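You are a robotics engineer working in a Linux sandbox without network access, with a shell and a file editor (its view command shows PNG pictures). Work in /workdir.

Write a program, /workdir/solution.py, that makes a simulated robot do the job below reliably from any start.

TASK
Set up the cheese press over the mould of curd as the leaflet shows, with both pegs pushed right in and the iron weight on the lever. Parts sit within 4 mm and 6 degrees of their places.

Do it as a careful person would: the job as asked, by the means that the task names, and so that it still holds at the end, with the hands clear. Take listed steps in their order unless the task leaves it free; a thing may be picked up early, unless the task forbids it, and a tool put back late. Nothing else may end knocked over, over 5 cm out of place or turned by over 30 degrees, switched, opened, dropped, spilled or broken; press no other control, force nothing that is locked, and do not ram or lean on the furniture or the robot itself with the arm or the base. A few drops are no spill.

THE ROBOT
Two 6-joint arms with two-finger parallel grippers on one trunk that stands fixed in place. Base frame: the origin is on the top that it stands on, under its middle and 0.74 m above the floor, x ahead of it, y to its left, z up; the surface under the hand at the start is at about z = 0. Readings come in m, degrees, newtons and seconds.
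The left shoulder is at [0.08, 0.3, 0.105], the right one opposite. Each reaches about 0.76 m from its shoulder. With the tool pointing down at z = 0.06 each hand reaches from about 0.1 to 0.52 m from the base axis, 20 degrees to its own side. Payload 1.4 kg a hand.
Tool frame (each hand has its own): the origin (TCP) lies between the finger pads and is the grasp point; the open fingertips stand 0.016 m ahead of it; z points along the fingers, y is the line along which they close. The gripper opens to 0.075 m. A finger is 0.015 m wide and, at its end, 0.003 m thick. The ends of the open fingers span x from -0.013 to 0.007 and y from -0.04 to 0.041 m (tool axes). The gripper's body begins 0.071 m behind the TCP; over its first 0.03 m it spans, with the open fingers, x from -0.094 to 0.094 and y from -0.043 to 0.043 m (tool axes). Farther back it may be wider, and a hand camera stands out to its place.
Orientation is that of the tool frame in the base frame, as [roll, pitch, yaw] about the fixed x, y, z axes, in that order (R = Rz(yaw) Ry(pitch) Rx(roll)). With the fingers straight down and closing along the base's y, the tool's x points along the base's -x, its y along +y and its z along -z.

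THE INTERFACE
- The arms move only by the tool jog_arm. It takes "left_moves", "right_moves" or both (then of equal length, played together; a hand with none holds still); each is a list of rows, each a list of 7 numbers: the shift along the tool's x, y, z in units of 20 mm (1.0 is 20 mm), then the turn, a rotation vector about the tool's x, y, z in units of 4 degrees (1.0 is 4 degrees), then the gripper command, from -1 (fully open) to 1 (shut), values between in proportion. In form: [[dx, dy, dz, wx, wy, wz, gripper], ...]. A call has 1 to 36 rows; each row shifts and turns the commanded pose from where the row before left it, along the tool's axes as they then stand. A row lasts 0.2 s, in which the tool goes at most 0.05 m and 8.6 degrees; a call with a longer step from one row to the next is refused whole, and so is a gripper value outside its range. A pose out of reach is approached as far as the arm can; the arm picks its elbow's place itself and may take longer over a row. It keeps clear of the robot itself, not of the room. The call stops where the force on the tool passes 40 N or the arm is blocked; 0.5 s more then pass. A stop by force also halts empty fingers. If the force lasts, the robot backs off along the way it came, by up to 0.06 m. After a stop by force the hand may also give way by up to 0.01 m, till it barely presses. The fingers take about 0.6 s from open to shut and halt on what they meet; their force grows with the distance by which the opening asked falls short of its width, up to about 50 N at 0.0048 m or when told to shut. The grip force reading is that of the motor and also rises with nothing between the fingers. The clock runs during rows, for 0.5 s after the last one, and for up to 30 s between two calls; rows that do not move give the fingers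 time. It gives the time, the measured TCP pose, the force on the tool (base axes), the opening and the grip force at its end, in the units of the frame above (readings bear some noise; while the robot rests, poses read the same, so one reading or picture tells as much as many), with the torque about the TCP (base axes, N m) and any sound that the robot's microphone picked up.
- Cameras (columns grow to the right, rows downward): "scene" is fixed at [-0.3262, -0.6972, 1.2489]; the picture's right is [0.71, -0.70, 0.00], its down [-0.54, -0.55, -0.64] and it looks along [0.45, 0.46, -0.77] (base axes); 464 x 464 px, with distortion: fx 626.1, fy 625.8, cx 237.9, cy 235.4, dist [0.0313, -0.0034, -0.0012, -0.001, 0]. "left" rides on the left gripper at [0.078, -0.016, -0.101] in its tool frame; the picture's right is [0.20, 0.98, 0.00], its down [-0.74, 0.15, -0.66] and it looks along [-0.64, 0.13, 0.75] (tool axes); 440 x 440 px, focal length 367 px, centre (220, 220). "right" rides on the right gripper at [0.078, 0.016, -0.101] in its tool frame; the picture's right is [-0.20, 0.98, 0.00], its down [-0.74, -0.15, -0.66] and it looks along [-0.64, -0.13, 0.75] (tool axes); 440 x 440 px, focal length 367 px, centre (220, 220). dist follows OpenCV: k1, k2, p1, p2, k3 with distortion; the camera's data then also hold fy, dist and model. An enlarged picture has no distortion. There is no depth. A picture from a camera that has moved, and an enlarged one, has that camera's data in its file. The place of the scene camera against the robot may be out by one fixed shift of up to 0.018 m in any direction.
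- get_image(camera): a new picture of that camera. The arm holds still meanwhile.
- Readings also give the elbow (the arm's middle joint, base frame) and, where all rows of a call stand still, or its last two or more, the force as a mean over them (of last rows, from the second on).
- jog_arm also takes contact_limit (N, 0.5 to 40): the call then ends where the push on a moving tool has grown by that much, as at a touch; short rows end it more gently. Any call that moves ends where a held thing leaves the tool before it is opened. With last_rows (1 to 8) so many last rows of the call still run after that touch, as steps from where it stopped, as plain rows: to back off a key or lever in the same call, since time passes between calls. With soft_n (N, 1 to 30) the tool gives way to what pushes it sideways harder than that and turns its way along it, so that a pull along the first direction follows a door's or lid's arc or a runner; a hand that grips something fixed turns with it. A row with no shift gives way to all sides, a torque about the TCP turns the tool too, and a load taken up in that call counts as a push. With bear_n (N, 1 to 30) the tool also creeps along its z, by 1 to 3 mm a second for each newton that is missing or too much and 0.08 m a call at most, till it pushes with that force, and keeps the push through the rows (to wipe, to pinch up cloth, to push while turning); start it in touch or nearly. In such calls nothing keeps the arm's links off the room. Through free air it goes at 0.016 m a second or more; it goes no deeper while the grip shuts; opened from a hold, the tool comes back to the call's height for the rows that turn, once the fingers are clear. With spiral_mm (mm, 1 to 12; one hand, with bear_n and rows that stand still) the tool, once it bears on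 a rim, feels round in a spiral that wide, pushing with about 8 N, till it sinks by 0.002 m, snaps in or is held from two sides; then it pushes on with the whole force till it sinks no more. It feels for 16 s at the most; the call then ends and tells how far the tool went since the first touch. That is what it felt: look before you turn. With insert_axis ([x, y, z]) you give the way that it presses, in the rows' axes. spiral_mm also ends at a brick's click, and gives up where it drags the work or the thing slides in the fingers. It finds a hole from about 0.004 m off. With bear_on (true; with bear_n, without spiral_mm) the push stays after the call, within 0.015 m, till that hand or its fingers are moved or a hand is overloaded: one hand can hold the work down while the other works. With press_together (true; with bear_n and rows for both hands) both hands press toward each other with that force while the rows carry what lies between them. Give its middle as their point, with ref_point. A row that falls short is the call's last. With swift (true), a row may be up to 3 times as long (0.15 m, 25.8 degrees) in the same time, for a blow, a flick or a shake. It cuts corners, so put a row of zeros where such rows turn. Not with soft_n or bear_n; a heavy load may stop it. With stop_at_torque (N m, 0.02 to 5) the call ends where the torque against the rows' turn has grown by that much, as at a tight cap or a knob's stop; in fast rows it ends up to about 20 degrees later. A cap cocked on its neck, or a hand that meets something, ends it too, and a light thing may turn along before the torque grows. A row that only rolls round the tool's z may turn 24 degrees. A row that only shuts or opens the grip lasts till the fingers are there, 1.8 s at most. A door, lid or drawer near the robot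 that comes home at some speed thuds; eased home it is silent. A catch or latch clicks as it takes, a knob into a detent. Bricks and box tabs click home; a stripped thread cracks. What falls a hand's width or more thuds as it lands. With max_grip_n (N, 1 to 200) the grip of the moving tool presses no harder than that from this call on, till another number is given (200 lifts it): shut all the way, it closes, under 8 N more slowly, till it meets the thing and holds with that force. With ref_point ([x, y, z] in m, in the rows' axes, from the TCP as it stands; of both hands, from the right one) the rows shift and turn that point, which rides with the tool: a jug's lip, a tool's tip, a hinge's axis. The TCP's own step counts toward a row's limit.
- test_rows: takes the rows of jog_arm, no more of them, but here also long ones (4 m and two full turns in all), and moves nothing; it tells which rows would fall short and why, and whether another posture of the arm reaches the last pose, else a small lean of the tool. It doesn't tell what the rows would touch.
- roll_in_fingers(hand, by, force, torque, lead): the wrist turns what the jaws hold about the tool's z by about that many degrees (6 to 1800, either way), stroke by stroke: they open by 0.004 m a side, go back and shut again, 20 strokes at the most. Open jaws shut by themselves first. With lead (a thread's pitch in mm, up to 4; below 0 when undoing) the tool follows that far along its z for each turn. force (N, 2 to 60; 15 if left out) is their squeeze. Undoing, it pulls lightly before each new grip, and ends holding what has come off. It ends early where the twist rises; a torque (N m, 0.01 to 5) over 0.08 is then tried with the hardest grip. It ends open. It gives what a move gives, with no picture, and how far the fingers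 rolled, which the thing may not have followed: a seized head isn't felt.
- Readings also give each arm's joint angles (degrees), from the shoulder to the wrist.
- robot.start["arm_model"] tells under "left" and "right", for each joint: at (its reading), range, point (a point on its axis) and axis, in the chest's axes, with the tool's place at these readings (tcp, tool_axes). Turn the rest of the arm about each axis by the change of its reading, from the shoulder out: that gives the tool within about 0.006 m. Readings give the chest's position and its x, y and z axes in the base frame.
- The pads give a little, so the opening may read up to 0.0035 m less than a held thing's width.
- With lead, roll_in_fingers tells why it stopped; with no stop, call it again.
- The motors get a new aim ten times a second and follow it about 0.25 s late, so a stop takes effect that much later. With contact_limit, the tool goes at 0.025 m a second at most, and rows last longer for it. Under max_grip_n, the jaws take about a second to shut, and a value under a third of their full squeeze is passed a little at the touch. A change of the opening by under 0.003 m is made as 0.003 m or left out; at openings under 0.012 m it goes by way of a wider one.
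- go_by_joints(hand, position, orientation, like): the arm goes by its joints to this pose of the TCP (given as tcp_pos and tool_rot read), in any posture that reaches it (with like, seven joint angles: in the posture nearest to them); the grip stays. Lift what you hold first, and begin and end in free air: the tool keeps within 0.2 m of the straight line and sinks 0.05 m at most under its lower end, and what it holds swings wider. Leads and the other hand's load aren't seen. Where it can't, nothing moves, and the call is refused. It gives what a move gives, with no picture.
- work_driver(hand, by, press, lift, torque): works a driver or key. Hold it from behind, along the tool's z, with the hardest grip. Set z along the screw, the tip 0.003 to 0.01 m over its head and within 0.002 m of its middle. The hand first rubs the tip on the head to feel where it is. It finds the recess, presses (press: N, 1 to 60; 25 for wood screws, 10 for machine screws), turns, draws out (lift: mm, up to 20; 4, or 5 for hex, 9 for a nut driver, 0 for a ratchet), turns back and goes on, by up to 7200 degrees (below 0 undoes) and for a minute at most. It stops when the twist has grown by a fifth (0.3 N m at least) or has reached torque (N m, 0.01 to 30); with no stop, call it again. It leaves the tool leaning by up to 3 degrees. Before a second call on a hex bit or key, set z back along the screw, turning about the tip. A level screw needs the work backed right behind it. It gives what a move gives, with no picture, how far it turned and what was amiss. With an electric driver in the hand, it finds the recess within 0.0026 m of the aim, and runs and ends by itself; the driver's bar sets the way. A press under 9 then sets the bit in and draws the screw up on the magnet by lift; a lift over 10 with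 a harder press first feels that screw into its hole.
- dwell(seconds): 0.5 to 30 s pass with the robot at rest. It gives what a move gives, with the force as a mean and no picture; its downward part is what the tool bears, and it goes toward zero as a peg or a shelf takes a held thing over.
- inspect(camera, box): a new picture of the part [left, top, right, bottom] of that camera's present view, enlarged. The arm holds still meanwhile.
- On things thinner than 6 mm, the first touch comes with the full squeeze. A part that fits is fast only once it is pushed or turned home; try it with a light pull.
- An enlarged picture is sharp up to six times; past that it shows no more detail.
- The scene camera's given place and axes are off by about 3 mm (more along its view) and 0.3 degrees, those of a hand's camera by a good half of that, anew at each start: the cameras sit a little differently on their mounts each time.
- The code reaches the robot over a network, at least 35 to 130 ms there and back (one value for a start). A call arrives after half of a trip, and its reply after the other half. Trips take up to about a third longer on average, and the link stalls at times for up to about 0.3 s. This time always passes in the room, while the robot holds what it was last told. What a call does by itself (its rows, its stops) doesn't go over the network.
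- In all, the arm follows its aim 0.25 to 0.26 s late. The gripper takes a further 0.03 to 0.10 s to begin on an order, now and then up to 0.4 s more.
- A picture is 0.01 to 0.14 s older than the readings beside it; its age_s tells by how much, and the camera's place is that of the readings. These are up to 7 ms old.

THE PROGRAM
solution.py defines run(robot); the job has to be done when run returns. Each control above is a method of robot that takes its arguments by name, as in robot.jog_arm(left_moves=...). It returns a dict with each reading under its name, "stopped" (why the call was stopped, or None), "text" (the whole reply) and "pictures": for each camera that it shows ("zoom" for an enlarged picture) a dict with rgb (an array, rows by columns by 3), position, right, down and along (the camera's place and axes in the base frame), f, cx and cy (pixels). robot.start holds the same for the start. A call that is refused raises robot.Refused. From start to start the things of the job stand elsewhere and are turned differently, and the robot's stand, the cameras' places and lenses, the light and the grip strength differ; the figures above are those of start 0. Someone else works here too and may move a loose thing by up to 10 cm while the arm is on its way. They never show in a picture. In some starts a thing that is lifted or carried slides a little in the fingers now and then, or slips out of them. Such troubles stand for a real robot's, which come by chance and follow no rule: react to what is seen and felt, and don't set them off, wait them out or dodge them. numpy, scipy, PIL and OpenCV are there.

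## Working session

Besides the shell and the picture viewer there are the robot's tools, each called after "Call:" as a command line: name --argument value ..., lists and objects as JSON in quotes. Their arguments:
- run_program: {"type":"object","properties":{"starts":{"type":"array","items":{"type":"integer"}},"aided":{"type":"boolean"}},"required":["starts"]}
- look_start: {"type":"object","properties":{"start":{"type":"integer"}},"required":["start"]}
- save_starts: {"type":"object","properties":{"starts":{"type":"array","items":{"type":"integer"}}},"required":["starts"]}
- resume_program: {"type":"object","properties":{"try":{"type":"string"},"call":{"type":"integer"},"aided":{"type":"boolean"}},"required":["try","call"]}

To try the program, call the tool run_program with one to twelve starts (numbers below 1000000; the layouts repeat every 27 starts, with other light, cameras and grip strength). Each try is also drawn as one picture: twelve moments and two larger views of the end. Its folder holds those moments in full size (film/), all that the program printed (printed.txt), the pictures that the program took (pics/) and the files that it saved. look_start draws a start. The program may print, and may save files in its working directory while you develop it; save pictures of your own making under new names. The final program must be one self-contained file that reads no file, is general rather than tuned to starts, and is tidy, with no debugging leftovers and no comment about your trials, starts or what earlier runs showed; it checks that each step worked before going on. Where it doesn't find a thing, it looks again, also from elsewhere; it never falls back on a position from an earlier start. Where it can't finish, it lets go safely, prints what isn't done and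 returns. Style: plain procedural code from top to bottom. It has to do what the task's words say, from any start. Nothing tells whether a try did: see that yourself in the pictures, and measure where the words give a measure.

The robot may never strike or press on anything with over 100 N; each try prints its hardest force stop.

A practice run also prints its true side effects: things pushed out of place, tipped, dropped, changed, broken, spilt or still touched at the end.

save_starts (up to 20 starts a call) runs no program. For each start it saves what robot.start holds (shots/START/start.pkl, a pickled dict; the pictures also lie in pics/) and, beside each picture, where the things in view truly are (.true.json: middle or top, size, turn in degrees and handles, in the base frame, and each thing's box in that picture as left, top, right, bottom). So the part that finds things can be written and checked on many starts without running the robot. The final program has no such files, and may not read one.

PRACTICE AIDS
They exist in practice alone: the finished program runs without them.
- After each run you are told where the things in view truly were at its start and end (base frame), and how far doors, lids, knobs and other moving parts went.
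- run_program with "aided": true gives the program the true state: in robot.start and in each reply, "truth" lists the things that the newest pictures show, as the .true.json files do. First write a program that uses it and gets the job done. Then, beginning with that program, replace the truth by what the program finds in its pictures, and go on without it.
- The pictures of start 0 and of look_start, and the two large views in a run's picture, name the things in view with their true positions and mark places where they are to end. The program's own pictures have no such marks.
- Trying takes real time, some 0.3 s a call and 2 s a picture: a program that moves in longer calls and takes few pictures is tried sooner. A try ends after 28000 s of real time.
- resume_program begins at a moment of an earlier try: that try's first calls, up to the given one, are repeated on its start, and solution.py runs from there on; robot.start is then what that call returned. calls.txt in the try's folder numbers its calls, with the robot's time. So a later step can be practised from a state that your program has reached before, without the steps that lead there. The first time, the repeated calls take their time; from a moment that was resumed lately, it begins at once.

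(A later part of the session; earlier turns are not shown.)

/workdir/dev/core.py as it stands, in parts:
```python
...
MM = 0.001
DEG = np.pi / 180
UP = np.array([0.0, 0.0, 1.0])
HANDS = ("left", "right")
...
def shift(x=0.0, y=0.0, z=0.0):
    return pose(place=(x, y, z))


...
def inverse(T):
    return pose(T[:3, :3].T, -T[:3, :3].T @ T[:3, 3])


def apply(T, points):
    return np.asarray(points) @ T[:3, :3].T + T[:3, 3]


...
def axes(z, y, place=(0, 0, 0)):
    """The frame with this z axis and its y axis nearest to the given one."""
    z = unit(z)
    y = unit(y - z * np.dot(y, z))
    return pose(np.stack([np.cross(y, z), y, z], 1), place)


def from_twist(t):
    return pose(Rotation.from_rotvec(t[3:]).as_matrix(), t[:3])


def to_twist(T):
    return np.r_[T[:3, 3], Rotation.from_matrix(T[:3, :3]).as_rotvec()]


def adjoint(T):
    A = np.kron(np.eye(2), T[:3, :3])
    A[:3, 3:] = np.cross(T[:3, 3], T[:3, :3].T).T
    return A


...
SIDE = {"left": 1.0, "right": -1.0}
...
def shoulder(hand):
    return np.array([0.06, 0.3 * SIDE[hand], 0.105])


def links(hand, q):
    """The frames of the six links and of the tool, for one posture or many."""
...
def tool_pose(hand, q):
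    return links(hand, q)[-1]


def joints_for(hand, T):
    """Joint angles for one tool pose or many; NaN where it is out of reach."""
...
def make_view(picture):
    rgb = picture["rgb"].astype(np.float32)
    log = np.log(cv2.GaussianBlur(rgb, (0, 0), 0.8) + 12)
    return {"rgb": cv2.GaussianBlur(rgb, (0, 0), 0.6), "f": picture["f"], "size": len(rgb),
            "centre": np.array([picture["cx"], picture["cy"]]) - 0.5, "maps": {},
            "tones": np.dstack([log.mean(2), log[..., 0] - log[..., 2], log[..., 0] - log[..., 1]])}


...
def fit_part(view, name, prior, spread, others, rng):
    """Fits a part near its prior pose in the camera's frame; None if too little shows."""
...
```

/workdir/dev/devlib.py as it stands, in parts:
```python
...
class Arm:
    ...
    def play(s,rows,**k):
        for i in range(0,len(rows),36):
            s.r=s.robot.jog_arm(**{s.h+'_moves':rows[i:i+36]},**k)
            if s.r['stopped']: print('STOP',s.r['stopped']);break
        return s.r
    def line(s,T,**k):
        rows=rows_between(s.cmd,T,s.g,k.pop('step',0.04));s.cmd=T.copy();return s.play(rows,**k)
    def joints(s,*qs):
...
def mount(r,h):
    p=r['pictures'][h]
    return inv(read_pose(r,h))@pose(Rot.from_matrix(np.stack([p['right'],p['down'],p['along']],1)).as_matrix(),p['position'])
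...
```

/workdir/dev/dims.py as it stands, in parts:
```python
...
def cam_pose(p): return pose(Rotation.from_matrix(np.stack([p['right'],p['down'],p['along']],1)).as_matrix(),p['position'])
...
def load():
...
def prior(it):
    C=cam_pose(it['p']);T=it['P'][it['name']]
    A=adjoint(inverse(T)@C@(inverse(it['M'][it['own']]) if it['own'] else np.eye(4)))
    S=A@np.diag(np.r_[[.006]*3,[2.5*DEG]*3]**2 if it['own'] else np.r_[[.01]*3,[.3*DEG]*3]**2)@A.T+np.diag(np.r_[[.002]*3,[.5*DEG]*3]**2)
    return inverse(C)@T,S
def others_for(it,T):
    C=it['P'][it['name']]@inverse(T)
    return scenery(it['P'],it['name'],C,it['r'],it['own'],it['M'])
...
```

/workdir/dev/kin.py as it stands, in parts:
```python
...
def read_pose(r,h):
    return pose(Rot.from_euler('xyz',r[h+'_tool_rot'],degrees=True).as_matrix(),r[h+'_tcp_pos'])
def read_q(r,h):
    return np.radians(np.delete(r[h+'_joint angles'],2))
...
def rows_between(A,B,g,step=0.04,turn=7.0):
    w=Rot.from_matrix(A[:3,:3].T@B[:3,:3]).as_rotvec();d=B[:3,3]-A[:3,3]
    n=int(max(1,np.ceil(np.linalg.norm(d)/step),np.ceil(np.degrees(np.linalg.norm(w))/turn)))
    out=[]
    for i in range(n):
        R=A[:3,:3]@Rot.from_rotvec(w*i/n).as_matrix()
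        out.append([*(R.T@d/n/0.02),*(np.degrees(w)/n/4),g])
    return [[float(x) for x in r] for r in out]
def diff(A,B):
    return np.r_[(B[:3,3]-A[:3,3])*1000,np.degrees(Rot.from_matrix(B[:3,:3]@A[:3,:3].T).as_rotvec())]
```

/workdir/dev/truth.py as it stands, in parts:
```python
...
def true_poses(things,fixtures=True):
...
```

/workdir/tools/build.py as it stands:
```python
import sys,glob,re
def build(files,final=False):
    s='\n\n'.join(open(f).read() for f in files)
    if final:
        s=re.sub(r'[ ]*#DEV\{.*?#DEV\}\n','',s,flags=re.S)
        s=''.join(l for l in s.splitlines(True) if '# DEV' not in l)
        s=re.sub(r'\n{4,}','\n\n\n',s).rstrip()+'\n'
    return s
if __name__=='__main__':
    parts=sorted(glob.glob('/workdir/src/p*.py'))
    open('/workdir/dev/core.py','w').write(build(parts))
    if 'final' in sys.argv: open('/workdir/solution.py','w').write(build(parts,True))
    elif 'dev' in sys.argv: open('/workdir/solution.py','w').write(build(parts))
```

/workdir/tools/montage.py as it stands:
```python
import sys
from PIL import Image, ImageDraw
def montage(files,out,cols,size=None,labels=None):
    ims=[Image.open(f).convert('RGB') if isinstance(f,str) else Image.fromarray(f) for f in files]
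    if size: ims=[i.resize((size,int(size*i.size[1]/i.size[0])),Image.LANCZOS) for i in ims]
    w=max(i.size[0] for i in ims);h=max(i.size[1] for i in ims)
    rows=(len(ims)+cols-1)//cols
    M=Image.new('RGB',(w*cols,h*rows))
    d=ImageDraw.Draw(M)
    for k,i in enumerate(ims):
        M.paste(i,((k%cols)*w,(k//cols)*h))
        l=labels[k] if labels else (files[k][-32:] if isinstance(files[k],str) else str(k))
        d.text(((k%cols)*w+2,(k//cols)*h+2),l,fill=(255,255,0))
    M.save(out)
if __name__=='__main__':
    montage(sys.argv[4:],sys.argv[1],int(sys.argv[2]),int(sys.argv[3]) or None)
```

View /workdir/v/a.png

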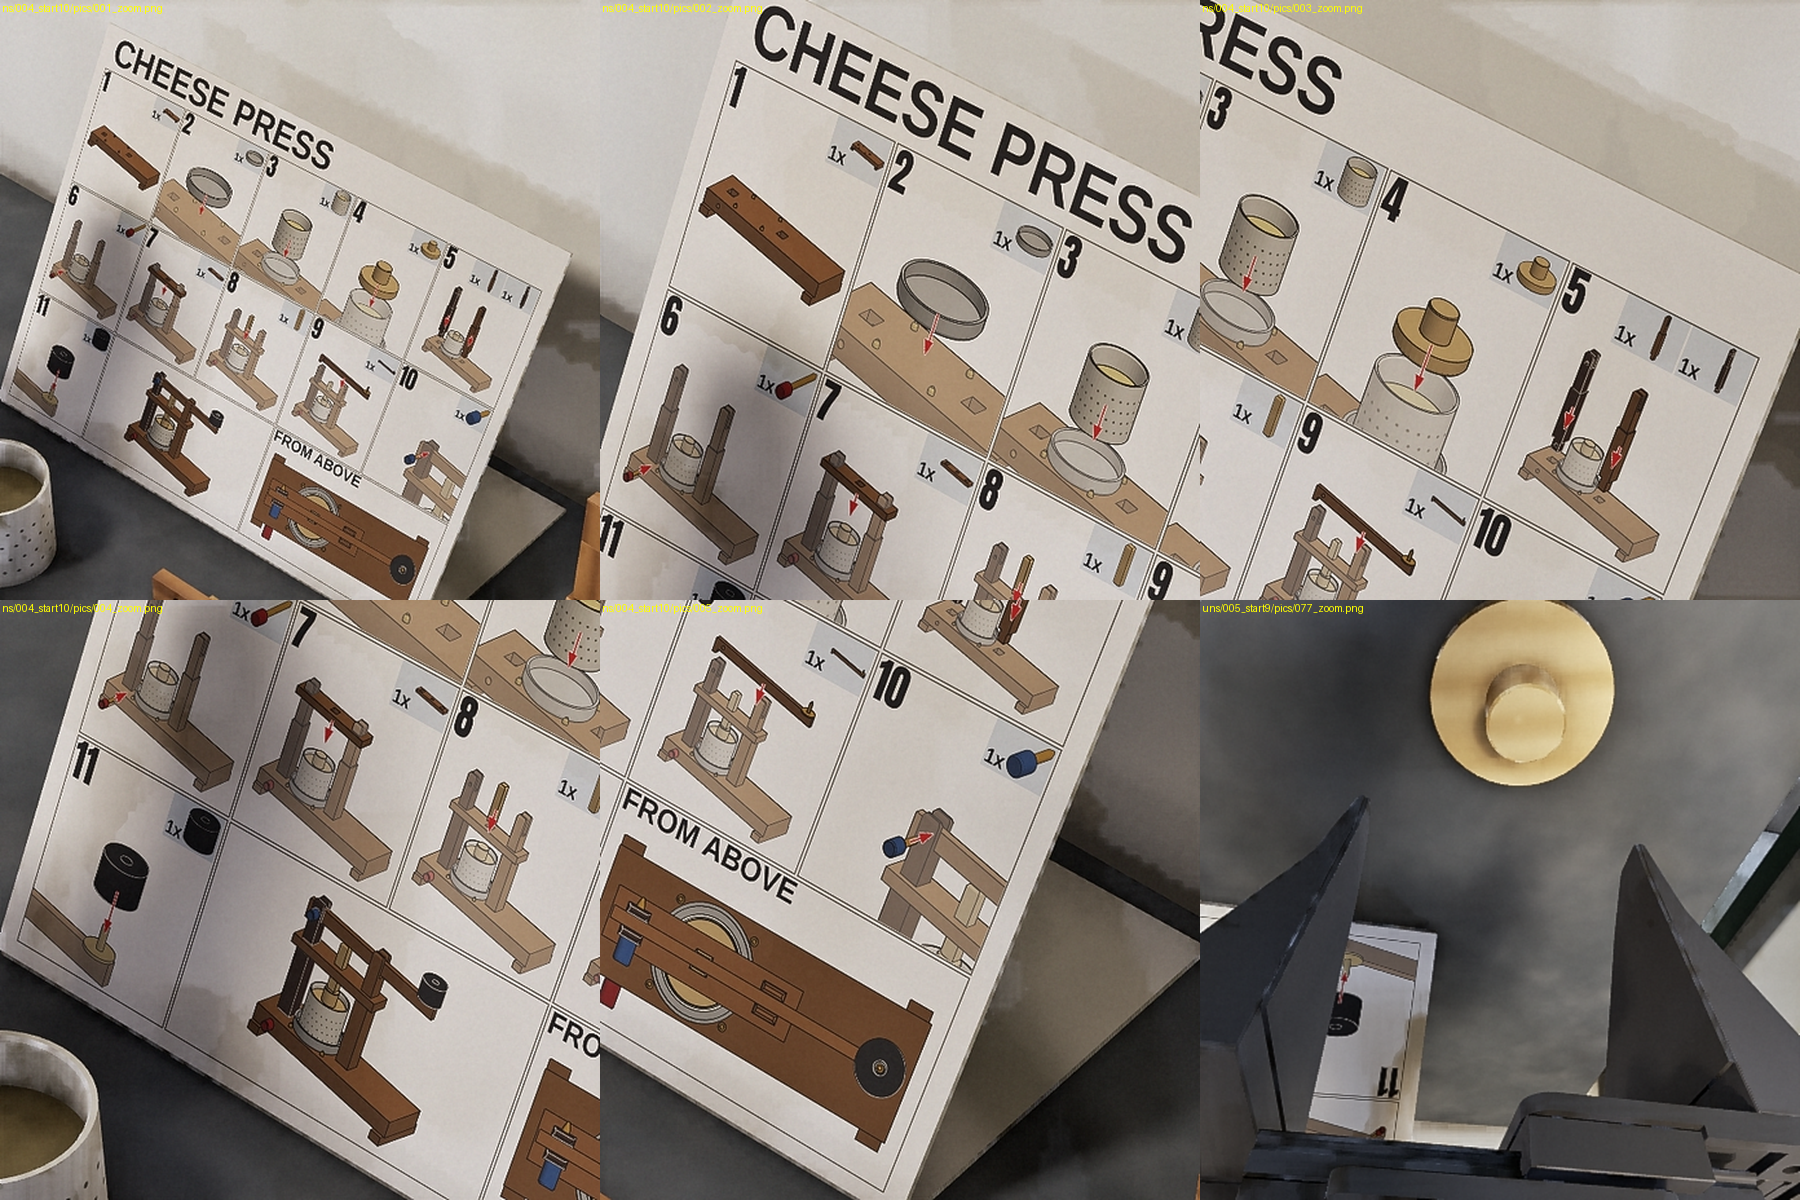

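```bash
cd /workdir; cp src/p2_shapes.py dev/shapes_param.py; python3 - <<'E'
import pickle,re
d=pickle.load(open('dev/d2.pkl','rb'))
d={k:round(float(v),1) for k,v in d.items()}
d.update(bW=112,fx=158,fL=24,fW=132,m2=20,mW=24,sx=40.4,sc=-55,sd=8,kH=38,dH=17)
s=open('src/p2_shapes.py').read()
s=re.sub(r'D = dict\(.*?\n\)\n','D = '+repr(d)+'\n',s,flags=re.S)
open('src/p2_shapes.py','w').write(s)
E
python3 tools/build.py; cat dev/kin.py | head -60
cat > /tmp/a1.py <<'E'
import sys;sys.path.insert(0,'/workdir/dev')
from dims import *
import re
rng=np.random.default_rng(0);res=[]
for s in (18,45,22):
    st,out=pickle.load(open(f'/workdir/runs/008_start{s}/survey.pkl','rb'));P=true_poses(st['truth']);M={h:dl.mount(st,h) for h in HANDS}
    for i,(n,h,r,q,p,z) in enumerate(out):
        if n not in('base','rail','lever','drilled post','plain post'): continue
        it=dict(name=n,p=p,P=P,r=r,own=h,M=M);T,S=prior(it);v=make_view(p)
        f=fit_part(v,n,T,S*1.5,others_for(it,T),rng)
        if f is None: continue
        f=fit_part(v,n,f['pose'],S*.1,others_for(it,f['pose']),rng)
        if f is None: continue
        res.append(dict(s=s,i=i,h=h,n=n,q=dl.read_q(r,h),cmd=q,Tr=dl.read_pose(r,h),M=M[h],C=cam_pose(p),P=P[n],fit={k:f[k] for k in('pose','quality','count','rows')},force=r[h+'_ft_force']))
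        E=to_twist(inverse(dl.read_pose(r,h))@P[n]@inverse(f['pose'])@inverse(M[h]))
        if s==18: print(s,h,n,'%.2f %3d'%(f['quality'],f['count']),np.degrees(res[-1]['q']).round(0),E[:3]*1000,np.degrees(E[3:]))
pickle.dump(res,open('/workdir/dev/armcal.pkl','wb'))
E
python3 /tmp/a1.py
```

```text
import numpy as np
from scipy.spatial.transform import Rotation as Rot
SIDE={'left':1.0,'right':-1.0}
def rx(a):
    c,s=np.cos(a),np.sin(a); return np.array([[1,0,0],[0,c,-s],[0,s,c]])
def ry(a):
    c,s=np.cos(a),np.sin(a); return np.array([[c,0,s],[0,1,0],[-s,0,c]])
def rz(a):
    c,s=np.cos(a),np.sin(a); return np.array([[c,-s,0],[s,c,0],[0,0,1]])
def pose(R=np.eye(3),p=(0,0,0)):
    T=np.eye(4);T[:3,:3]=R;T[:3,3]=p;return T
def inv(T):
    return pose(T[:3,:3].T,-T[:3,:3].T@T[:3,3])
def read_pose(r,h):
    return pose(Rot.from_euler('xyz',r[h+'_tool_rot'],degrees=True).as_matrix(),r[h+'_tcp_pos'])
def read_q(r,h):
    return np.radians(np.delete(r[h+'_joint angles'],2))
LO=np.radians([-148,-88,2,-88,2,-118]);HI=np.radians([173,118,175,88,178,118])
def fk(h,q,frames=False):
    s=SIDE[h]
    F=[pose(rz(-s*q[0]),(0.06,0.3*s,0.105))]
    F.append(F[-1]@pose(ry(q[1]),(0.02,0,0)))
    F.append(F[-1]@pose(ry(q[2]),(0,0,0.264)))
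    e=np.radians(13.76)
    F.append(F[-1]@pose(ry(q[3]),(-0.25225*np.sin(e),0,0.25225*np.cos(e))))
    F.append(F[-1]@pose(rx(-s*(q[4]-np.pi/2)),(0,0,0.074)))
    F.append(F[-1]@pose(rz(-s*q[5])))
    T=F[-1]@pose(p=(0.044,0,0.1663))
    return (T,F) if frames else T
def ik(h,T):
    s=SIDE[h];R=T[:3,:3]
    W=T[:3,3]-R@[0.044,0,0.1663]-[0.06,0.3*s,0.105]
    az=np.arctan2(W[1],W[0]);L=rz(-az)@R
    pitch=np.arctan2(L[0,2],L[2,2])
    if pitch<-np.pi/2: pitch+=2*np.pi
    L=ry(-pitch)@L
    a=np.arctan2(-L[1,2],L[2,2]);L=rx(-a)@L
    b=np.arctan2(L[1,0],L[0,0])
    u=np.hypot(W[0],W[1])-0.02-0.074*np.sin(pitch);v=W[2]-0.074*np.cos(pitch)
    c=(u*u+v*v-0.264**2-0.25225**2)/(2*0.264*0.25225)
    if abs(c)>1: return None
    e=np.arccos(c)
    q2=np.arctan2(u,v)-np.arctan2(0.25225*np.sin(e),0.264+0.25225*c)
    q3=e+np.radians(13.76)
    return np.array([-s*az,q2,q3,pitch-q2-q3,np.pi/2-s*a,-s*b])
def margin(q):
    return -1 if q is None else np.degrees(min((q-LO).min(),(HI-q).min()))
def aim(z,y):
    z=np.array(z,float);z/=np.linalg.norm(z);y=np.array(y,float);y-=z*(y@z);y/=np.linalg.norm(y)
    return np.stack([np.cross(y,z),y,z],1)
def rows_between(A,B,g,step=0.04,turn=7.0):
    w=Rot.from_matrix(A[:3,:3].T@B[:3,:3]).as_rotvec();d=B[:3,3]-A[:3,3]
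    n=int(max(1,np.ceil(np.linalg.norm(d)/step),np.ceil(np.degrees(np.linalg.norm(w))/turn)))
    out=[]
    for i in range(n):
        R=A[:3,:3]@Rot.from_rotvec(w*i/n).as_matrix()
        out.append([*(R.T@d/n/0.02),*(np.degrees(w)/n/4),g])
    return [[float(x) for x in r] for r in out]
def diff(A,B):
    return np.r_[(B[:3,3]-A[:3,3])*1000,np.degrees(Rot.from_matrix(B[:3,:3]@A[:3,:3].T).as_rotvec())]
18 left base 0.82 219 [ 64.  24.  66.  76. 108.  69.] [ 12.28 -10.55  -2.59] [ 1.46 -0.97 -3.51]
18 left base 0.66 119 [-19. -29. 129.  78.  41. -91.] [ 6.39 -5.62 -7.9 ] [-1.49  0.15 -1.17]
18 left base 0.68 170 [ -7. -48. 165.   8.  21. 111.] [13.76 -1.73 -8.18] [ 1.37  0.4  -0.32]
18 left base 0.76 196 [ 75.  17.  78.  75. 129. -91.] [-4.3  -1.71 -6.94] [-1.09  0.72 -4.11]
18 left base 0.77 207 [ 83. -29. 145.  26. 131.  -5.] [ -0.85 -12.35  -8.01] [-0.69 -1.29 -3.51]
18 left base 0.69 189 [ -1.  30.  81.  81.  25. 105.] [ 2.26  1.53 -1.84] [ 1.25  0.31 -0.31]
18 left base 0.64 196 [  65.  -57.  155.   24.  116. -105.] [  0.81   2.41 -11.54] [-1.92  1.1  -3.36]
18 left base 0.66 191 [ 23.  -2. 111.  47.  52.   8.] [ 7.07 -9.08 -1.85] [-0.08 -1.44 -1.42]
18 left base 0.78 203 [ 66. -30. 140.  20. 106.  93.] [12.31 -8.46 -8.64] [ 1.95  0.1  -2.81]
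18 left base 0.72 229 [ 33.  15.  76.  74.  72. -80.] [-1.43 -6.33 -1.93] [-2.1   0.36 -2.24]
18 left base 0.73 247 [ 24. -15. 102.  57.  57. 110.] [10.6  -2.38 -5.83] [ 1.6   0.7  -1.81]
18 left base 0.74 212 [ 77.   6.  85.  78. 122.  -8.] [ -1.65 -15.4   -5.63] [-0.76 -0.97 -4.01]
18 left base 0.73 140 [13. 35. 72. 82. 33. 27.] [ 7.07 -1.16  2.04] [ 0.36 -1.14 -0.87]
18 left base 0.71 152 [-18. -11. 134.  60.  13.  78.] [ 6.85  1.81 -5.48] [ 0.41  0.32 -0.34]
18 left base 0.72 214 [ 30. -63. 135.  53.  60.  80.] [13.18 -8.75 -9.17] [ 2.57 -0.47 -1.48]
18 left base 0.69 177 [ 46. -41. 112.  73.  92. -39.] [-1.99 -9.61 -7.1 ] [-1.52 -1.43 -2.99]
18 left base 0.73 176 [  36.  -19.  129.   29.   76. -104.] [-2.39 -0.85 -6.87] [-1.88  1.12 -2.16]
18 left base 0.76 194 [39. 10. 84. 63. 74. 49.] [ 8.28 -8.45 -1.61] [ 1.1  -1.54 -2.53]
18 left base 0.70 221 [ 74. -15. 118.  46. 126. -82.] [-3.16 -2.26 -9.32] [-1.38  0.47 -3.69]
18 left base 0.66 198 [ 24. -10. 120.  41.  57. -50.] [ 0.62 -8.21 -3.63] [-1.5  -0.68 -1.5 ]
18 left base 0.78 223 [ 63.  -2. 107.  45. 106.  45.] [  8.84 -12.9   -4.41] [ 0.84 -1.49 -3.17]
18 left base 0.70 171 [ 30. -41. 144.  30.  62.  25.] [  7.27 -12.45  -6.89] [ 0.52 -1.55 -1.92]
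18 right base 0.67 159 [ 47.  -8. 103.  59. 100.  96.] [-1.37  0.81 -1.05] [0.16 0.2  0.02]
18 right base 0.59 141 [ -11.  -48.  131.   67.   56. -104.] [-1.86  1.65 -2.35] [ 0.63  0.26 -0.46]
18 right base 0.71 177 [  81.   20.   95.   81.  144. -102.] [-2.6   1.05  1.44] [-0.04 -0.24  0.28]
18 right base 0.59 138 [-49. -15. 146.  76.  20. 110.] [-0.97  1.26 -0.71] [-0.03  0.2  -0.89]
18 right base 0.71 165 [ 35.   4.  84.  80.  86. -15.] [-0.51  1.19 -0.85] [0.07 0.17 0.32]
18 right base 0.63 191 [ 80. -39. 152.  29. 134.  47.] [ 1.48 -0.53 -1.7 ] [ 0.05  0.05 -0.34]
18 right base 0.62 204 [ 88. -39. 145.  49. 146. -73.] [ 0.57  1.81 -1.27] [-0.45 -0.35  0.09]
18 right base 0.77 181 [ -6. -46. 156.  27.  36.  60.] [-1.06  1.54 -1.3 ] [-0.05 -0.23 -0.07]
18 right base 0.76 158 [ -1.   5. 102.  68.  42. 103.] [-2.18  1.06 -0.64] [-0.26 -0.08 -0.11]
18 right base 0.73 147 [  13.    7.   86.   79.   65. -107.] [-0.48  2.92 -0.12] [0.33 0.34 0.14]
18 right base 0.73 162 [-10.  -1. 114.  70.  34.  31.] [-0.23  1.12 -0.  ] [ 0.17 -0.11 -0.45]
18 right base 0.66 169 [  62.  -15.  111.   62.  120. -110.] [-2.04  2.88  0.68] [-0.16 -0.13  0.06]
18 right base 0.74 203 [ 67.  -6.  96.  78. 115.  37.] [-0.33  2.31  0.07] [0.28 0.35 0.19]
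18 right base 0.66 210 [ 38. -54. 147.  33.  87. 109.] [-0.78  0.58 -1.45] [ 0.22  0.15 -0.25]
18 right base 0.64 183 [ 36. -26. 123.  51.  88. -60.] [-1.56  3.05 -0.34] [-0.02  0.   -0.01]
18 right base 0.68 200 [ 14. -37. 101.  77.  62. 102.] [-1.06  1.   -0.93] [-0.12 -0.02 -0.15]
18 right base 0.58 157 [ 82.  10. 108.  72. 144. -49.] [-1.34  1.93 -0.56] [-0.61  0.02  0.17]
18 right base 0.78 194 [ 29.  11.  78.  79.  78. 108.] [-0.35  0.15  1.62] [-0.02 -0.42 -0.21]
18 right base 0.55 142 [-11.  -2. 113.  76.  40. -54.] [ 0.84 -0.73 -3.84] [-0.    0.11 -0.29]
18 right base 0.82 200 [ 82. -68. 149.  48. 126. 109.] [-0.91  2.05 -2.02] [-0.26  0.32  0.01]
18 right base 0.80 207 [ 28. -31. 131.  42.  76.  34.] [ 0.84  1.68 -0.54] [ 0.28 -0.02 -0.16]
18 right base 0.60 204 [  56.  -56.  144.   44.  114. -108.] [ 0.03  0.36 -2.58] [ 0.32 -0.26  0.17]
```

```bash
cd /workdir; cat > /tmp/a2.py <<'E'
import sys;sys.path.insert(0,'/workdir/dev')
from dims import *
res=pickle.load(open('/workdir/dev/armcal.pkl','rb'))
AX=[2,1,1,1,0,2]
MASS=[(1,(0,0,.132),1.3),(2,(-.05,0,.13),1.0),(3,(-.03,0,.05),.45),(4,(0,0,.03),.4),(5,(.01,0,.08),.6)]
def feats(h,q):
    F=links(h,q);Ti=inverse(F[-1]);s=SIDE[h];sg=[-s,1,1,1,-s,-s]
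    J=np.stack([adjoint(Ti@F[k])[:,3+AX[k]]*sg[k] for k in range(6)],1)
    tau=np.array([sum(m*9.81*np.cross(apply(F[l],c)-F[k][:3,3],-UP)@F[k][:3,AX[k]]*sg[k] for l,c,m in MASS if l>=k) for k in range(6)])
    G={'off':(J*DEG,2),'scale':(J*(q-np.radians([30,0,100,40,90,0]))*DEG,.5),'sag':(J*tau*DEG,.3),'play':(J*np.tanh(tau/.05)*DEG,.3),
       'sin':(np.c_[J*np.sin(q),J*np.cos(q)]*DEG,.3),
       'mount':(np.diag([MM]*3+[.1*DEG]*3),2),'base':(adjoint(Ti@shift(*shoulder(h)))@np.diag([MM]*3+[.15*DEG]*3),2),
       'link':(np.hstack([adjoint(Ti@F[k])@np.diag([MM]*3+[.15*DEG]*3) for k in range(1,5)]),.7)}
    return G,tau
for use in (['off','mount'],['off','mount','sag'],['off','mount','play'],['off','mount','scale'],['off','mount','base'],['off','mount','link'],['off','mount','sin'],['off','mount','sag','base'],['off','mount','sag','base','link','scale','play','sin']):
  tot=0;line=[];par=[]
  for s in (18,45,22):
    for h in HANDS:
        R=[r for r in res if r['s']==s and r['h']==h and r['fit']['quality']>.55 and r['fit']['count']>80 and r['n'] in('base',)]
        A=[];b=[];raw=[]
        for r in R:
            E=to_twist(inverse(r['Tr'])@r['P']@inverse(r['fit']['pose'])@inverse(r['M']))
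            Ad=adjoint(inverse(r['Tr'])@r['P']);Sc=Ad@np.linalg.inv(r['fit']['rows'].T@r['fit']['rows'])@Ad.T+np.diag([.0003**2]*3+[(.05*DEG)**2]*3)
            W=np.linalg.inv(np.linalg.cholesky(Sc));G,tau=feats(h,r['q'])
            B=np.hstack([G[k][0]*G[k][1] for k in use]+[Ad@np.diag([.0004,.0004,.0001,0,0,.3*DEG])])
            A.append(W@B);b.append(W@E);raw.append((B,E))
        A=np.vstack(A);b=np.concatenate(b);H=A.T@A+np.eye(A.shape[1]);x=np.linalg.solve(H,A.T@b)
        chi=((A@x-b)**2).sum();ev=chi+x@x+np.linalg.slogdet(H)[1];tot+=ev
        e=np.array([E-B@x for B,E in raw]);line.append('%.1f(%.1fmm %.2fd)'%(chi/len(b),e[:,:3].std()*1000,np.degrees(e[:,3:].std())))
        i=0;o=[]
        for k in use:
            n=G[k][0].shape[1];o.append((k,x[i:i+n]*G[k][1]));i+=n
        par.append(o)
  print(use,'%.0f'%tot,*line)
  if len(use)>5 or use==['off','mount','sag']:
    for o in par: print('   ',*[f'{k}{v}' for k,v in o if k not in('link','sin')])
E
python3 /tmp/a2.py
```

```text
['off', 'mount'] 4502 6.2(1.3mm 0.28d) 4.0(1.0mm 0.24d) 8.0(1.5mm 0.37d) 3.1(1.0mm 0.23d) 1.5(0.7mm 0.15d) 2.7(1.2mm 0.25d)
['off', 'mount', 'sag'] 3235 4.3(1.4mm 0.35d) 3.0(0.9mm 0.19d) 5.6(1.5mm 0.36d) 2.4(0.9mm 0.21d) 1.3(0.7mm 0.15d) 1.6(1.0mm 0.20d)
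    off[ 0.65 -0.91 -0.85 -1.67 -0.08  2.48] mount[ 5.36 -2.85 -3.62  0.24  2.29 -0.03] sag[0.   0.14 0.17 0.17 0.43 0.03]
    off[-0.16 -0.43 -0.95  0.01 -0.16 -0.21] mount[-0.52  1.47  0.09  0.96  0.68 -0.13] sag[0.   0.08 0.17 0.18 0.66 0.24]
    off[ 0.83 -0.34 -1.19 -1.72  0.15  2.7 ] mount[ 2.85 -1.54 -0.53 -2.48  0.51 -0.15] sag[ 0.    0.12  0.17  0.26 -0.28  0.2 ]
    off[-0.09 -0.46 -0.87 -0.06 -0.13 -0.17] mount[ 0.08  0.48 -1.06  0.83  2.57 -0.05] sag[0.   0.08 0.18 0.12 0.42 0.3 ]
    off[-0.81  0.97 -3.13  2.19 -1.36  3.64] mount[ 0.24  1.75  3.28  1.56 -1.73 -0.5 ] sag[ 0.   -0.12  0.42 -0.41 -0.16  0.01]
    off[ 0.79 -1.31  0.87 -3.01  0.17  1.15] mount[ 1.21  1.48 -4.2   1.61  1.95  0.  ] sag[ 0.    0.09 -0.02  0.28  0.63 -0.11]
['off', 'mount', 'play'] 3722 4.4(1.3mm 0.30d) 3.0(0.9mm 0.21d) 6.7(1.5mm 0.36d) 2.1(1.0mm 0.19d) 1.5(0.8mm 0.18d) 2.6(1.1mm 0.23d)
['off', 'mount', 'scale'] 3015 4.1(1.3mm 0.34d) 2.5(0.9mm 0.18d) 5.2(1.4mm 0.36d) 2.4(0.8mm 0.19d) 1.3(0.6mm 0.16d) 1.5(1.0mm 0.21d)
['off', 'mount', 'base'] 2757 3.3(0.8mm 0.20d) 3.4(0.9mm 0.21d) 4.5(1.0mm 0.26d) 2.8(0.9mm 0.22d) 0.7(0.6mm 0.15d) 1.3(0.8mm 0.17d)
['off', 'mount', 'link'] 3147 4.0(1.0mm 0.22d) 3.2(1.0mm 0.22d) 3.3(1.2mm 0.27d) 2.6(0.9mm 0.21d) 1.4(0.7mm 0.14d) 1.7(1.0mm 0.20d)
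['off', 'mount', 'sin'] 2943 3.8(1.3mm 0.33d) 2.2(0.9mm 0.18d) 4.9(1.4mm 0.37d) 1.9(0.8mm 0.17d) 1.1(0.6mm 0.14d) 1.4(1.0mm 0.19d)
['off', 'mount', 'sag', 'base'] 2219 1.7(0.8mm 0.19d) 2.7(0.9mm 0.18d) 2.8(0.8mm 0.20d) 2.3(0.9mm 0.21d) 0.6(0.5mm 0.15d) 0.9(0.7mm 0.15d)
['off', 'mount', 'sag', 'base', 'link', 'scale', 'play', 'sin'] 1885 0.9(0.7mm 0.13d) 1.5(0.8mm 0.15d) 0.7(0.8mm 0.16d) 1.2(0.8mm 0.15d) 0.3(0.4mm 0.12d) 0.6(0.6mm 0.12d)
    off[ 0.52  0.7  -1.13 -1.98 -0.    2.92] mount[ 4.42 -2.41 -0.21  1.49  2.78 -0.11] sag[ 0.   -0.05  0.19  0.29  0.18 -0.  ] base[-6.52  3.82 -0.68 -2.02 -7.72 -0.08] scale[ 0.07  0.85 -0.08 -0.08 -0.24 -0.15] play[ 0.    0.1  -0.03  0.04  0.06 -0.03]
    off[-0.31 -0.05 -0.26  0.32  0.05  0.14] mount[-0.6   1.34 -0.85 -0.11  0.23 -0.09] sag[ 0.   -0.03  0.05  0.21  0.1  -0.01] base[ 0.27 -0.23  0.61 -0.85 -2.7  -0.05] scale[-0.09  0.6  -0.23 -0.43 -0.2  -0.03] play[ 0.    0.07 -0.01  0.1  -0.01  0.09]
    off[ 0.53  1.09 -1.91 -1.32  0.43  3.06] mount[ 1.93 -0.88  2.56 -0.56  0.42 -0.24] sag[ 0.   -0.01  0.17 -0.03  0.49  0.  ] base[-6.38  3.26 -2.38 -0.42 -6.72 -0.08] scale[ 0.44  0.29 -0.05 -0.27  0.78 -0.07] play[ 0.    0.14 -0.04  0.04  0.06  0.05]
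    off[ 0.22  0.26 -0.63  0.35 -0.21 -0.05] mount[ 0.08  0.28 -0.88  0.11  2.13 -0.03] sag[ 0.   -0.07  0.11  0.17  0.5   0.02] base[-1.12 -0.72  0.35 -0.84 -1.51  0.03] scale[-0.12  0.8   0.03 -0.08  0.24  0.13] play[ 0.    0.11 -0.01  0.18  0.04  0.05]
    off[-1.33  0.24  0.05  1.36 -1.62  2.91] mount[ 0.22  1.85 -0.91  0.79 -1.12 -0.43] sag[ 0.   -0.06  0.01 -0.13  0.05  0.  ] base[ 6.42  0.84  0.06  0.25 -0.76  0.2 ] scale[-0.25  0.22  0.09  0.69 -0.16  0.  ] play[ 0.    0.15  0.    0.   -0.03  0.04]
    off[ 0.96 -0.95  0.36 -3.    0.01  1.36] mount[ 1.14  1.64 -2.25  1.53  0.7   0.01] sag[0.   0.06 0.04 0.16 0.43 0.  ] base[-3.66 -3.35  0.79 -2.15 -2.38  0.14] scale[ 0.05  0.01  0.01 -0.03  0.08  0.04] play[ 0.   -0.02  0.01 -0.07 -0.11  0.01]
```

```bash
cd /workdir; cat > /tmp/a3.py <<'E'
import sys;sys.path.insert(0,'/workdir/dev')
from dims import *
import matplotlib;matplotlib.use('Agg')
E
python3 /tmp/a3.py 2>&1 | tail -1; cat > /tmp/a3.py <<'E'
import sys;sys.path.insert(0,'/workdir/dev')
from dims import *
exec(open('/tmp/a2.py').read().split('for use in')[0].split("res=pickle")[1].split('\n',1)[1])
for s in (18,45,22):
    st,out=pickle.load(open(f'/workdir/runs/008_start{s}/survey.pkl','rb'))
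    for h in HANDS:
        O=[o for o in out if o[1]==h];Q=np.array([o[3] for o in O]);R=np.array([dl.read_q(o[2],h) for o in O])
        sg=np.sign(np.diff(Q,axis=0));e=(R-Q)[1:];n=len(e)
        A=np.zeros((n,6,18))
        for i in range(n):
            G,tau=feats(h,Q[i+1]);J=G['off'][0]/DEG
            A[i,:,:6]=np.diag(-sg[i]);A[i,:,6:12]=np.diag(tau);A[i,:,12:]=np.linalg.solve(J,adjoint(inverse(tool_pose(h,Q[i+1]))))
        A=A.reshape(-1,18);x=np.linalg.solve(A.T@A+1e-3*np.eye(18),A.T@e.ravel());r=(e.ravel()-A@x).reshape(n,6)
        print(s,h,'fric',np.degrees(x[:6]),'sag',np.degrees(x[6:12]),'E',x[12:15]*1000,np.degrees(x[15:]),'res',np.degrees(np.median(abs(r),0)))
print(out[3][2]['text'])
print([ (k,type(v).__name__) for k,v in out[3][2].items()])
E
python3 /tmp/a3.py; head -20 runs/008_start18/calls.txt | cut -c1-200
```

```text
ModuleNotFoundError: No module named 'matplotlib'
18 left fric [0.18 0.23 0.4  0.27 0.61 0.34] sag [ 0.   -0.05 -0.02  0.5  -0.03  4.35] E [ 0.86 -0.5  -0.86] [-0.02 -0.04  0.01] res [0.11 0.18 0.2  0.19 0.13 0.13]
18 right fric [0.12 0.31 0.43 0.37 0.27 0.39] sag [ 0.   -0.02 -0.03  0.14  0.14 -1.11] E [-0.89 -0.1  -0.39] [-0.08  0.03  0.01] res [0.12 0.16 0.23 0.13 0.24 0.18]
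45 left fric [0.17 0.33 0.54 0.3  0.52 0.4 ] sag [ 0.   -0.02 -0.01  0.45  0.63  3.57] E [-0.46 -1.53 -0.45] [-0.26  0.08 -0.  ] res [0.26 0.26 0.25 0.16 0.23 0.15]
45 right fric [0.22 0.32 0.51 0.54 0.43 0.18] sag [ 0.   -0.   -0.03  0.3   0.28  1.68] E [ 0.94  1.17 -0.66] [ 0.02 -0.15 -0.  ] res [0.19 0.18 0.22 0.17 0.17 0.19]
22 left fric [0.15 0.27 0.26 0.22 0.28 0.36] sag [ 0.   -0.01 -0.05 -0.09  0.38  5.53] E [-1.73 -0.4   0.89] [-0.06  0.27 -0.13] res [0.17 0.3  0.1  0.38 0.13 0.22]
22 right fric [0.21 0.31 0.41 0.28 0.33 0.33] sag [ 0.   -0.05 -0.02  0.25  0.38 -3.75] E [-0.78  0.06 -0.22] [0.05 0.11 0.1 ] res [0.16 0.19 0.32 0.31 0.19 0.2 ]
clock: 45.1
left_tcp_pos: [0.201, 0.3194, 0.1836]
left_tool_rot: [158.1, 4.1, 113.6]
left_ft_force: [0.0, -0.1, 1.1]
left_mean force: [0.26, 0.16, 0.75]
left_moment: [0.0, 0.01, 0.02]
left_grip_width: 0.075
left_grip_force: 0.0
left_joint angles: [20.0, -40.1, 0.0, 119.6, 81.7, 102.1, -47.6]
left_elbow: [-0.0811, 0.3509, 0.3068]
right_tcp_pos: [0.3149, -0.3926, 0.3892]
right_tool_rot: [179.8, 74.6, 159.3]
right_ft_force: [0.1, 0.3, -0.6]
right_mean force: [-0.16, 0.25, -0.09]
right_moment: [0.01, 0.0, -0.05]
right_grip_width: 0.075
right_grip_force: 0.1
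right_joint angles: [-19.4, -34.9, 0.0, 95.0, 45.3, 91.0, 0.3]
right_elbow: [-0.0641, -0.256, 0.321]
left joints allow a turn about the tool's z of: [70.0, -210.0]
chest position: [0.0001, 0.0001, 0.1051]
chest axes: [[1.0, 0.0, 0.0], [0.0, 1.0, 0.0], [0.0, 0.0, 1.0]]
[('stopped', 'NoneType'), ('text', 'str'), ('clock', 'float'), ('left_tcp_pos', 'list'), ('left_tool_rot', 'list'), ('left_ft_force', 'list'), ('left_mean force', 'list'), ('left_moment', 'list'), ('left_grip_width', 'float'), ('left_grip_force', 'float'), ('left_joint angles', 'list'), ('left_elbow', 'list'), ('right_tcp_pos', 'list'), ('right_tool_rot', 'list'), ('right_ft_force', 'list'), ('right_mean force', 'list'), ('right_moment', 'list'), ('right_grip_width', 'float'), ('right_grip_force', 'float'), ('right_joint angles', 'list'), ('right_elbow', 'list'), ("left joints allow a turn about the tool's z of", 'list'), ('chest position', 'list'), ('chest axes', 'list'), ('truth', 'list'), ('pictures', 'dict')]
1 4.9 s jog_arm
2 5.9 s jog_arm
3 10.7 s jog_arm
4 11.7 s jog_arm
5 17.2 s jog_arm
6 18.2 s jog_arm
7 18.3 s inspect
8 22.7 s jog_arm
9 23.7 s jog_arm
10 23.8 s inspect
11 31.4 s jog_arm
12 32.4 s jog_arm
13 32.5 s inspect
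14 40.4 s jog_arm
15 45.8 s jog_arm
16 46.8 s jog_arm
17 46.8 s inspect
18 50.7 s jog_arm
19 51.6 s jog_arm
20 51.8 s inspect
```

```bash
cd /workdir; cp solution.py dev/survey_solution.py; cat > solution.py <<'E'
import sys
sys.path.insert(0,'/workdir/dev')
from truth import *
import devlib as dl, pickle, time
def run(robot):
    L=open('log.txt','w',buffering=1);pr=lambda *a:print(*a,file=L)
    h='left';A=dl.Arm(robot,h);rng=np.random.default_rng(0)
    P=true_poses(robot.start['truth'])
    A.line(shift(z=.03)@A.cmd)
    T0=axes([.5,-.5,-.7],[1,1,0],(0.33,0.1,0.25));q0=joints_for(h,T0);pr(np.degrees(q0))
    A.joints(np.radians([0,-10,95,60,90,0]),q0)
    rd=lambda:joints_for(h,dl.read_pose(A.r,h))
    def send(qs,**k):
        rows=[]
        for q in qs:
            T=tool_pose(h,q);rows+=dl.rows_between(A.cmd,T,A.g);A.cmd=T
        return A.play(rows,**k)
    D=np.radians([.17,.28,.4,.3,.4,.33]);rec=[]
    for method in ('plain','fric','dither','dither2'):
        for t in range(8):
            G=T0@from_twist(np.r_[rng.normal(0,.003,3),rng.normal(0,.01,3)]);g=joints_for(h,G);out=[];c=joints_for(h,A.cmd);c0=g.copy()
            for it in range(4):
                e=g-rd();before=rd()
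                if method=='plain': c=c+e;send([c])
                elif method=='fric':
                    lag=c-rd();c=np.where(abs(e)<.04*DEG,c,g+np.sign(e)*np.where((lag*e>0)&(it>0),abs(lag),D));send([c])
                else:
                    c0=c0+(e if it else 0)
                    send([c0+D*a for a in ((2,-1.7,1.4,-1.1,.8,-.5,0) if method=='dither' else (1.6,1.6,-1.2,-1.2,.8,.8,-.4,-.4,0))])
                d=dl.diff(G,dl.read_pose(A.r,h));out.append('%.1f/%.2f'%(np.linalg.norm(d[:3]),np.linalg.norm(d[3:])))
                rec.append((method,t,it,before,joints_for(h,A.cmd),rd(),g))
            r=robot.dwell(seconds=1.5);d=dl.diff(dl.read_pose(A.r,h),dl.read_pose(r,h));A.r=r
            pr(method,*out,'drift',d[:3],A.r['clock'])
    pickle.dump(rec,open('rec.pkl','wb'))
    pr(robot.test_rows(left_moves=[[0,0,0,0,0,0,-1],[0,0,40,0,0,0,-1]]))
    from scipy.spatial.transform import Rotation as R
    G=shift(.003,0,0)@T0
    r=robot.go_by_joints(hand=h,position=list(G[:3,3]),orientation=list(R.from_matrix(G[:3,:3]).as_euler('xyz',degrees=True)));pr('gbj',dl.diff(G,dl.read_pose(r,h)),r['clock'],r['text'][-300:]);A.cmd=G
    X=apply(P['base'],(.1,0,.046));T1=axes([.3,-.3,-1],[1,1,0],X+[0,0,.04]);A.g=1
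    A.joints(joints_for(h,shift(z=.08)@T1));A.line(T1);A.play([[0]*6+[1]])
    def show(tag,r): pr(tag,r['clock'],dl.diff(T1,dl.read_pose(r,h)),r[h+'_ft_force'],r.get(h+'_mean force'),r['stopped'],'|',[l for l in r['text'].split('\n') if not l.startswith(('left','right','chest','clock'))])
    ax=[float(v) for v in T1[:3,:3].T@-UP];down=lambda mm:[*(np.array(ax)*mm/20),0,0,0,1];still=[0]*6+[1]
    show('at',A.r)
    for lim in (4,10):
        show('contact%d'%lim,robot.jog_arm(left_moves=[down(5)]*10,contact_limit=lim));show('still',robot.jog_arm(left_moves=[still]*3))
        for k in range(2): show('up 3',robot.jog_arm(left_moves=[down(-3)]))
        show('up 15',robot.jog_arm(left_moves=[down(-15)]))
    for kw in (dict(bear_n=8,insert_axis=ax),dict(bear_n=10,insert_axis=ax,spiral_mm=4)):
        try:
            show('bear',robot.jog_arm(left_moves=[still]*10,**kw));show('still',robot.jog_arm(left_moves=[still]*3))
            for k in range(2): show('up 3',robot.jog_arm(left_moves=[down(-3)]))
            show('up 10',robot.jog_arm(left_moves=[down(-10)]))
        except robot.Refused as e: pr('refused',e)
    show('plain down',robot.jog_arm(left_moves=[down(4)]*4))
    for k in range(4): show('down 3',robot.jog_arm(left_moves=[down(3),still,still]))
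    show('up',robot.jog_arm(left_moves=[down(-20)]*4))
E
echo ok
```

```text
ok
```

Call:
run_program --starts '[18]' --aided true

```text
start 18: the program crashed; ended at 266 s after 164 calls; force stops 0; side effects: none; picture: runs/009_start18/film.png
truly, at the start (base frame, m): cheese press base middle [0.372, -0.057, 0.027], turned -92.0 degrees; whey dish middle [0.162, -0.013, 0.009], turned -31.0 degrees; cheese mould middle [0.321, 0.2, 0.036], turned -39.0 degrees; round follower middle [0.175, 0.22, 0.019], turned -4.0 degrees; drilled post middle [0.634, -0.323, 0.119], turned 4.0 degrees; plain post middle [0.656, -0.228, 0.119], turned -65.0 degrees; guide rail middle [0.249, -0.554, 0.008], turned -168.0 degrees; square ram middle [0.458, -0.45, 0.047], turned -90.0 degrees; press lever middle [0.488, -0.05, 0.038], turned -90.0 degrees; iron weight middle [0.331, 0.419, 0.017], turned -176.0 degrees; long peg middle [0.332, -0.3, 0.03], turned -90.0 degrees; leaflet middle [0.664, 0.238, 0.133], turned -88.0 degrees
truly, at the end (base frame, m): cheese press base middle [0.372, -0.057, 0.027], turned -92.0 degrees; whey dish middle [0.162, -0.013, 0.009], turned -31.0 degrees; cheese mould middle [0.321, 0.2, 0.036], turned -39.0 degrees; round follower middle [0.175, 0.22, 0.019], turned -4.0 degrees; drilled post middle [0.634, -0.323, 0.119], turned 4.0 degrees; plain post middle [0.656, -0.228, 0.119], turned -65.0 degrees; guide rail middle [0.249, -0.554, 0.008], turned -168.0 degrees; square ram middle [0.458, -0.45, 0.047], turned -90.0 degrees; press lever middle [0.488, -0.05, 0.038], turned -90.0 degrees; iron weight middle [0.331, 0.419, 0.017], turned -176.0 degrees; long peg middle [0.332, -0.3, 0.03], turned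 -90.0 degrees; leaflet middle [0.664, 0.238, 0.133], turned -88.0 degrees
Traceback (most recent call last):
  File "solution.py", line 40, in run
    A.joints(joints_for(h,shift(z=.08)@T1));A.line(T1);A.play([[0]*6+[1]])
    ~~~~~~~~^^^^^^^^^^^^^^^^^^^^^^^^^^^^^^^
  File "/workdir/dev/devlib.py", line 17, in joints
    n=int(np.degrees(abs(q-q0).max())/3)+1
      ~~~^^^^^^^^^^^^^^^^^^^^^^^^^^^^^^^
ValueError: cannot convert float NaN to integer
```

```bash
cd /workdir; cat runs/009_start18/log.txt
```

```text
[ 33.58 -12.75  96.01  52.03  81.91  -8.09]
plain 2.2/0.31 0.8/0.23 1.7/0.29 1.4/0.29 drift [0.  0.  0.1] 10.4
plain 3.5/0.50 2.0/0.31 1.8/0.28 1.2/0.20 drift [0.2 0.2 0. ] 15.7
plain 3.4/0.28 0.6/0.47 0.6/0.61 0.5/0.54 drift [0. 0. 0.] 21.1
plain 0.6/0.55 1.1/0.36 1.0/0.40 0.5/0.13 drift [-0.3 -0.1 -0.2] 26.5
plain 2.0/0.80 1.1/0.13 1.1/0.13 0.9/0.13 drift [0. 0. 0.] 31.8
plain 2.4/0.92 1.1/0.30 0.6/0.19 0.4/0.27 drift [ 0.1 -0.1  0.2] 37.0
plain 0.9/0.70 0.9/0.27 0.8/0.31 0.8/0.29 drift [0.1 0.  0.1] 42.3
plain 1.9/0.79 0.9/0.11 0.7/0.05 0.8/0.10 drift [0.  0.  0.1] 47.6
fric 1.4/0.22 1.5/0.40 1.1/0.21 0.7/0.12 drift [0.1 0.  0.2] 52.9
fric 1.6/0.17 1.5/0.18 1.3/0.20 2.4/0.37 drift [0.1 0.  0. ] 58.2
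fric 1.0/0.30 2.2/0.47 0.7/0.14 1.1/0.42 drift [-0.1 -0.1 -0.2] 63.5
fric 0.8/0.24 1.5/0.45 1.3/0.39 1.1/0.19 drift [ 0.1 -0.1  0.1] 68.8
fric 0.4/0.15 1.0/0.31 2.0/0.41 2.0/0.24 drift [ 0.1  0.3 -0.1] 74.2
fric 1.6/0.37 1.1/0.52 1.0/0.24 1.2/0.10 drift [-0.1 -0.1  0. ] 79.5
fric 1.7/0.23 0.8/0.06 0.9/0.10 1.0/0.22 drift [ 0.  -0.1  0.2] 85.0
fric 1.4/0.14 0.4/0.27 0.7/0.18 1.1/0.28 drift [-0.2 -0.1 -0.1] 90.3
dither 2.6/0.43 1.8/0.39 1.2/0.24 0.9/0.20 drift [0.2 0.2 0.1] 100.5
dither 1.3/0.22 0.7/0.34 2.1/0.44 0.3/0.12 drift [0. 0. 0.] 110.5
dither 1.0/0.22 1.4/0.41 1.4/0.38 1.0/0.27 drift [-0.1  0.  -0.1] 120.6
dither 1.9/0.54 0.7/0.23 0.9/0.16 0.8/0.12 drift [ 0.2  0.2 -0.1] 130.7
dither 2.3/0.25 0.4/0.10 1.1/0.31 1.1/0.26 drift [0. 0. 0.] 140.8
dither 1.3/0.17 2.0/0.51 0.4/0.11 0.6/0.12 drift [0. 0. 0.] 150.9
dither 2.6/0.22 1.0/0.21 0.6/0.12 0.7/0.11 drift [-0.2 -0.1  0. ] 161.0
dither 1.7/0.24 1.5/0.22 1.1/0.28 1.0/0.29 drift [0.3 0.4 0.2] 171.0
dither2 3.5/0.45 1.8/0.18 1.2/0.29 0.9/0.18 drift [ 0.   0.1 -0.1] 182.7
dither2 2.8/0.36 0.5/0.16 1.0/0.17 2.2/0.31 drift [0.  0.1 0. ] 194.4
dither2 2.9/0.21 1.5/0.19 0.9/0.26 0.6/0.12 drift [0.  0.1 0. ] 206.1
dither2 2.8/0.33 1.4/0.43 0.3/0.10 0.5/0.19 drift [0.1 0.1 0.1] 217.8
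dither2 3.1/0.37 1.4/0.30 1.6/0.26 0.5/0.11 drift [0.1 0.1 0. ] 229.6
dither2 1.7/0.37 0.9/0.26 0.9/0.29 0.9/0.32 drift [0.  0.1 0. ] 241.3
dither2 1.8/0.31 1.2/0.17 0.4/0.19 0.4/0.10 drift [0. 0. 0.] 253.0
dither2 2.7/0.21 2.6/0.42 1.1/0.18 0.9/0.15 drift [0.  0.1 0. ] 264.7
{'stopped': None, 'text': 'left hand would fall short: row 2 (row 2: the arm is stretched; short by 0.326 m and 0.0 degrees; no clear posture reaches the last pose from here)', 'left hand would fall short': 'row 2 (row 2: the arm is stretched; short by 0.326 m and 0.0 degrees; no clear posture reaches the last pose from here)', 'truth': [{'name': 'cheese press base', 'centre': [0.372, -0.057, 0.027], 'size': [0.34, 0.132, 0.053], 'yaw': -92.0, 'tilt': 0, 'foot_top_z': [0.0, 0.053]}, {'name': 'whey dish', 'centre': [0.162, -0.013, 0.009], 'size': [0.104, 0.104, 0.018], 'yaw': -31.0, 'tilt': 0, 'foot_top_z': [0.0, 0.018]}, {'name': 'cheese mould', 'centre': [0.321, 0.2, 0.036], 'size': [0.083, 0.083, 0.072], 'yaw': -39.0, 'tilt': 0, 'foot_top_z': [0.0, 0.072]}, {'name': 'round follower', 'centre': [0.175, 0.22, 0.019], 'size': [0.073, 0.073, 0.038], 'yaw': -4.0, 'tilt': 0, 'foot_top_z': [0.0, 0.038]}, {'name': 'drilled post', 'centre': [0.634, -0.323, 0.119], 'size': [0.03, 0.036, 0.238], 'yaw': 4.0, 'tilt': 0, 'foot_top_z': [0.0, 0.238]}, {'name': 'plain post', 'centre': [0.656, -0.228, 0.119], 'size': [0.03, 0.036, 0.238], 'yaw': -65.0, 'tilt': 0, 'foot_top_z': [0.0, 0.238]}, {'name': 'guide rail', 'centre': [0.249, -0.554, 0.008], 'size': [0.204, 0.048, 0.016], 'yaw': -168.0, 'tilt': 0, 'foot_top_z': [0.0, 0.016]}, {'name': 'square ram', 'centre': [0.458, -0.45, 0.047], 'size': [0.018, 0.018, 0.086], 'yaw': -90.0, 'tilt': 0, 'foot_top_z': [0.004, 0.09]}, {'name': 'press lever', 'centre': [0.488, -0.05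, 0.038], 'size': [0.313, 0.035, 0.063], 'yaw': -90.0, 'tilt': 0, 'foot_top_z': [0.006, 0.069]}, {'name': 'iron weight', 'centre': [0.331, 0.419, 0.017], 'size': [0.05, 0.05, 0.033], 'yaw': -176.0, 'tilt': 0, 'foot_top_z': [0.0, 0.033]}, {'name': 'long peg', 'centre': [0.332, -0.3, 0.03], 'size': [0.018, 0.018, 0.104], 'yaw': -90.0, 'tilt': 90, 'foot_top_z': [0.021, 0.039]}, {'name': 'leaflet', 'centre': [0.664, 0.238, 0.133], 'size': [0.42, 0.193, 0.265], 'yaw': -88.0, 'tilt': 0, 'foot_top_z': [0.0, 0.265]}], 'pictures': {}}
gbj [-0.8   0.4  -0.8  -0.47  0.03  0.34] 265.6 : [-0.4, 0.8, 0.0]
right_moment: [0.0, 0.03, -0.01]
right_grip_width: 0.0749
right_grip_force: 0.0
right_joint angles: [0.5, 26.4, 0.0, 73.6, 81.8, 89.6, 0.6]
right_elbow: [0.1971, -0.2989, 0.342]
chest position: [0.0001, 0.0001, 0.105]
chest axes: [[1.0, 0.0, 0.0], [0.0, 1.0, 0.0], [0.0, 0.0, 1.0]]
```

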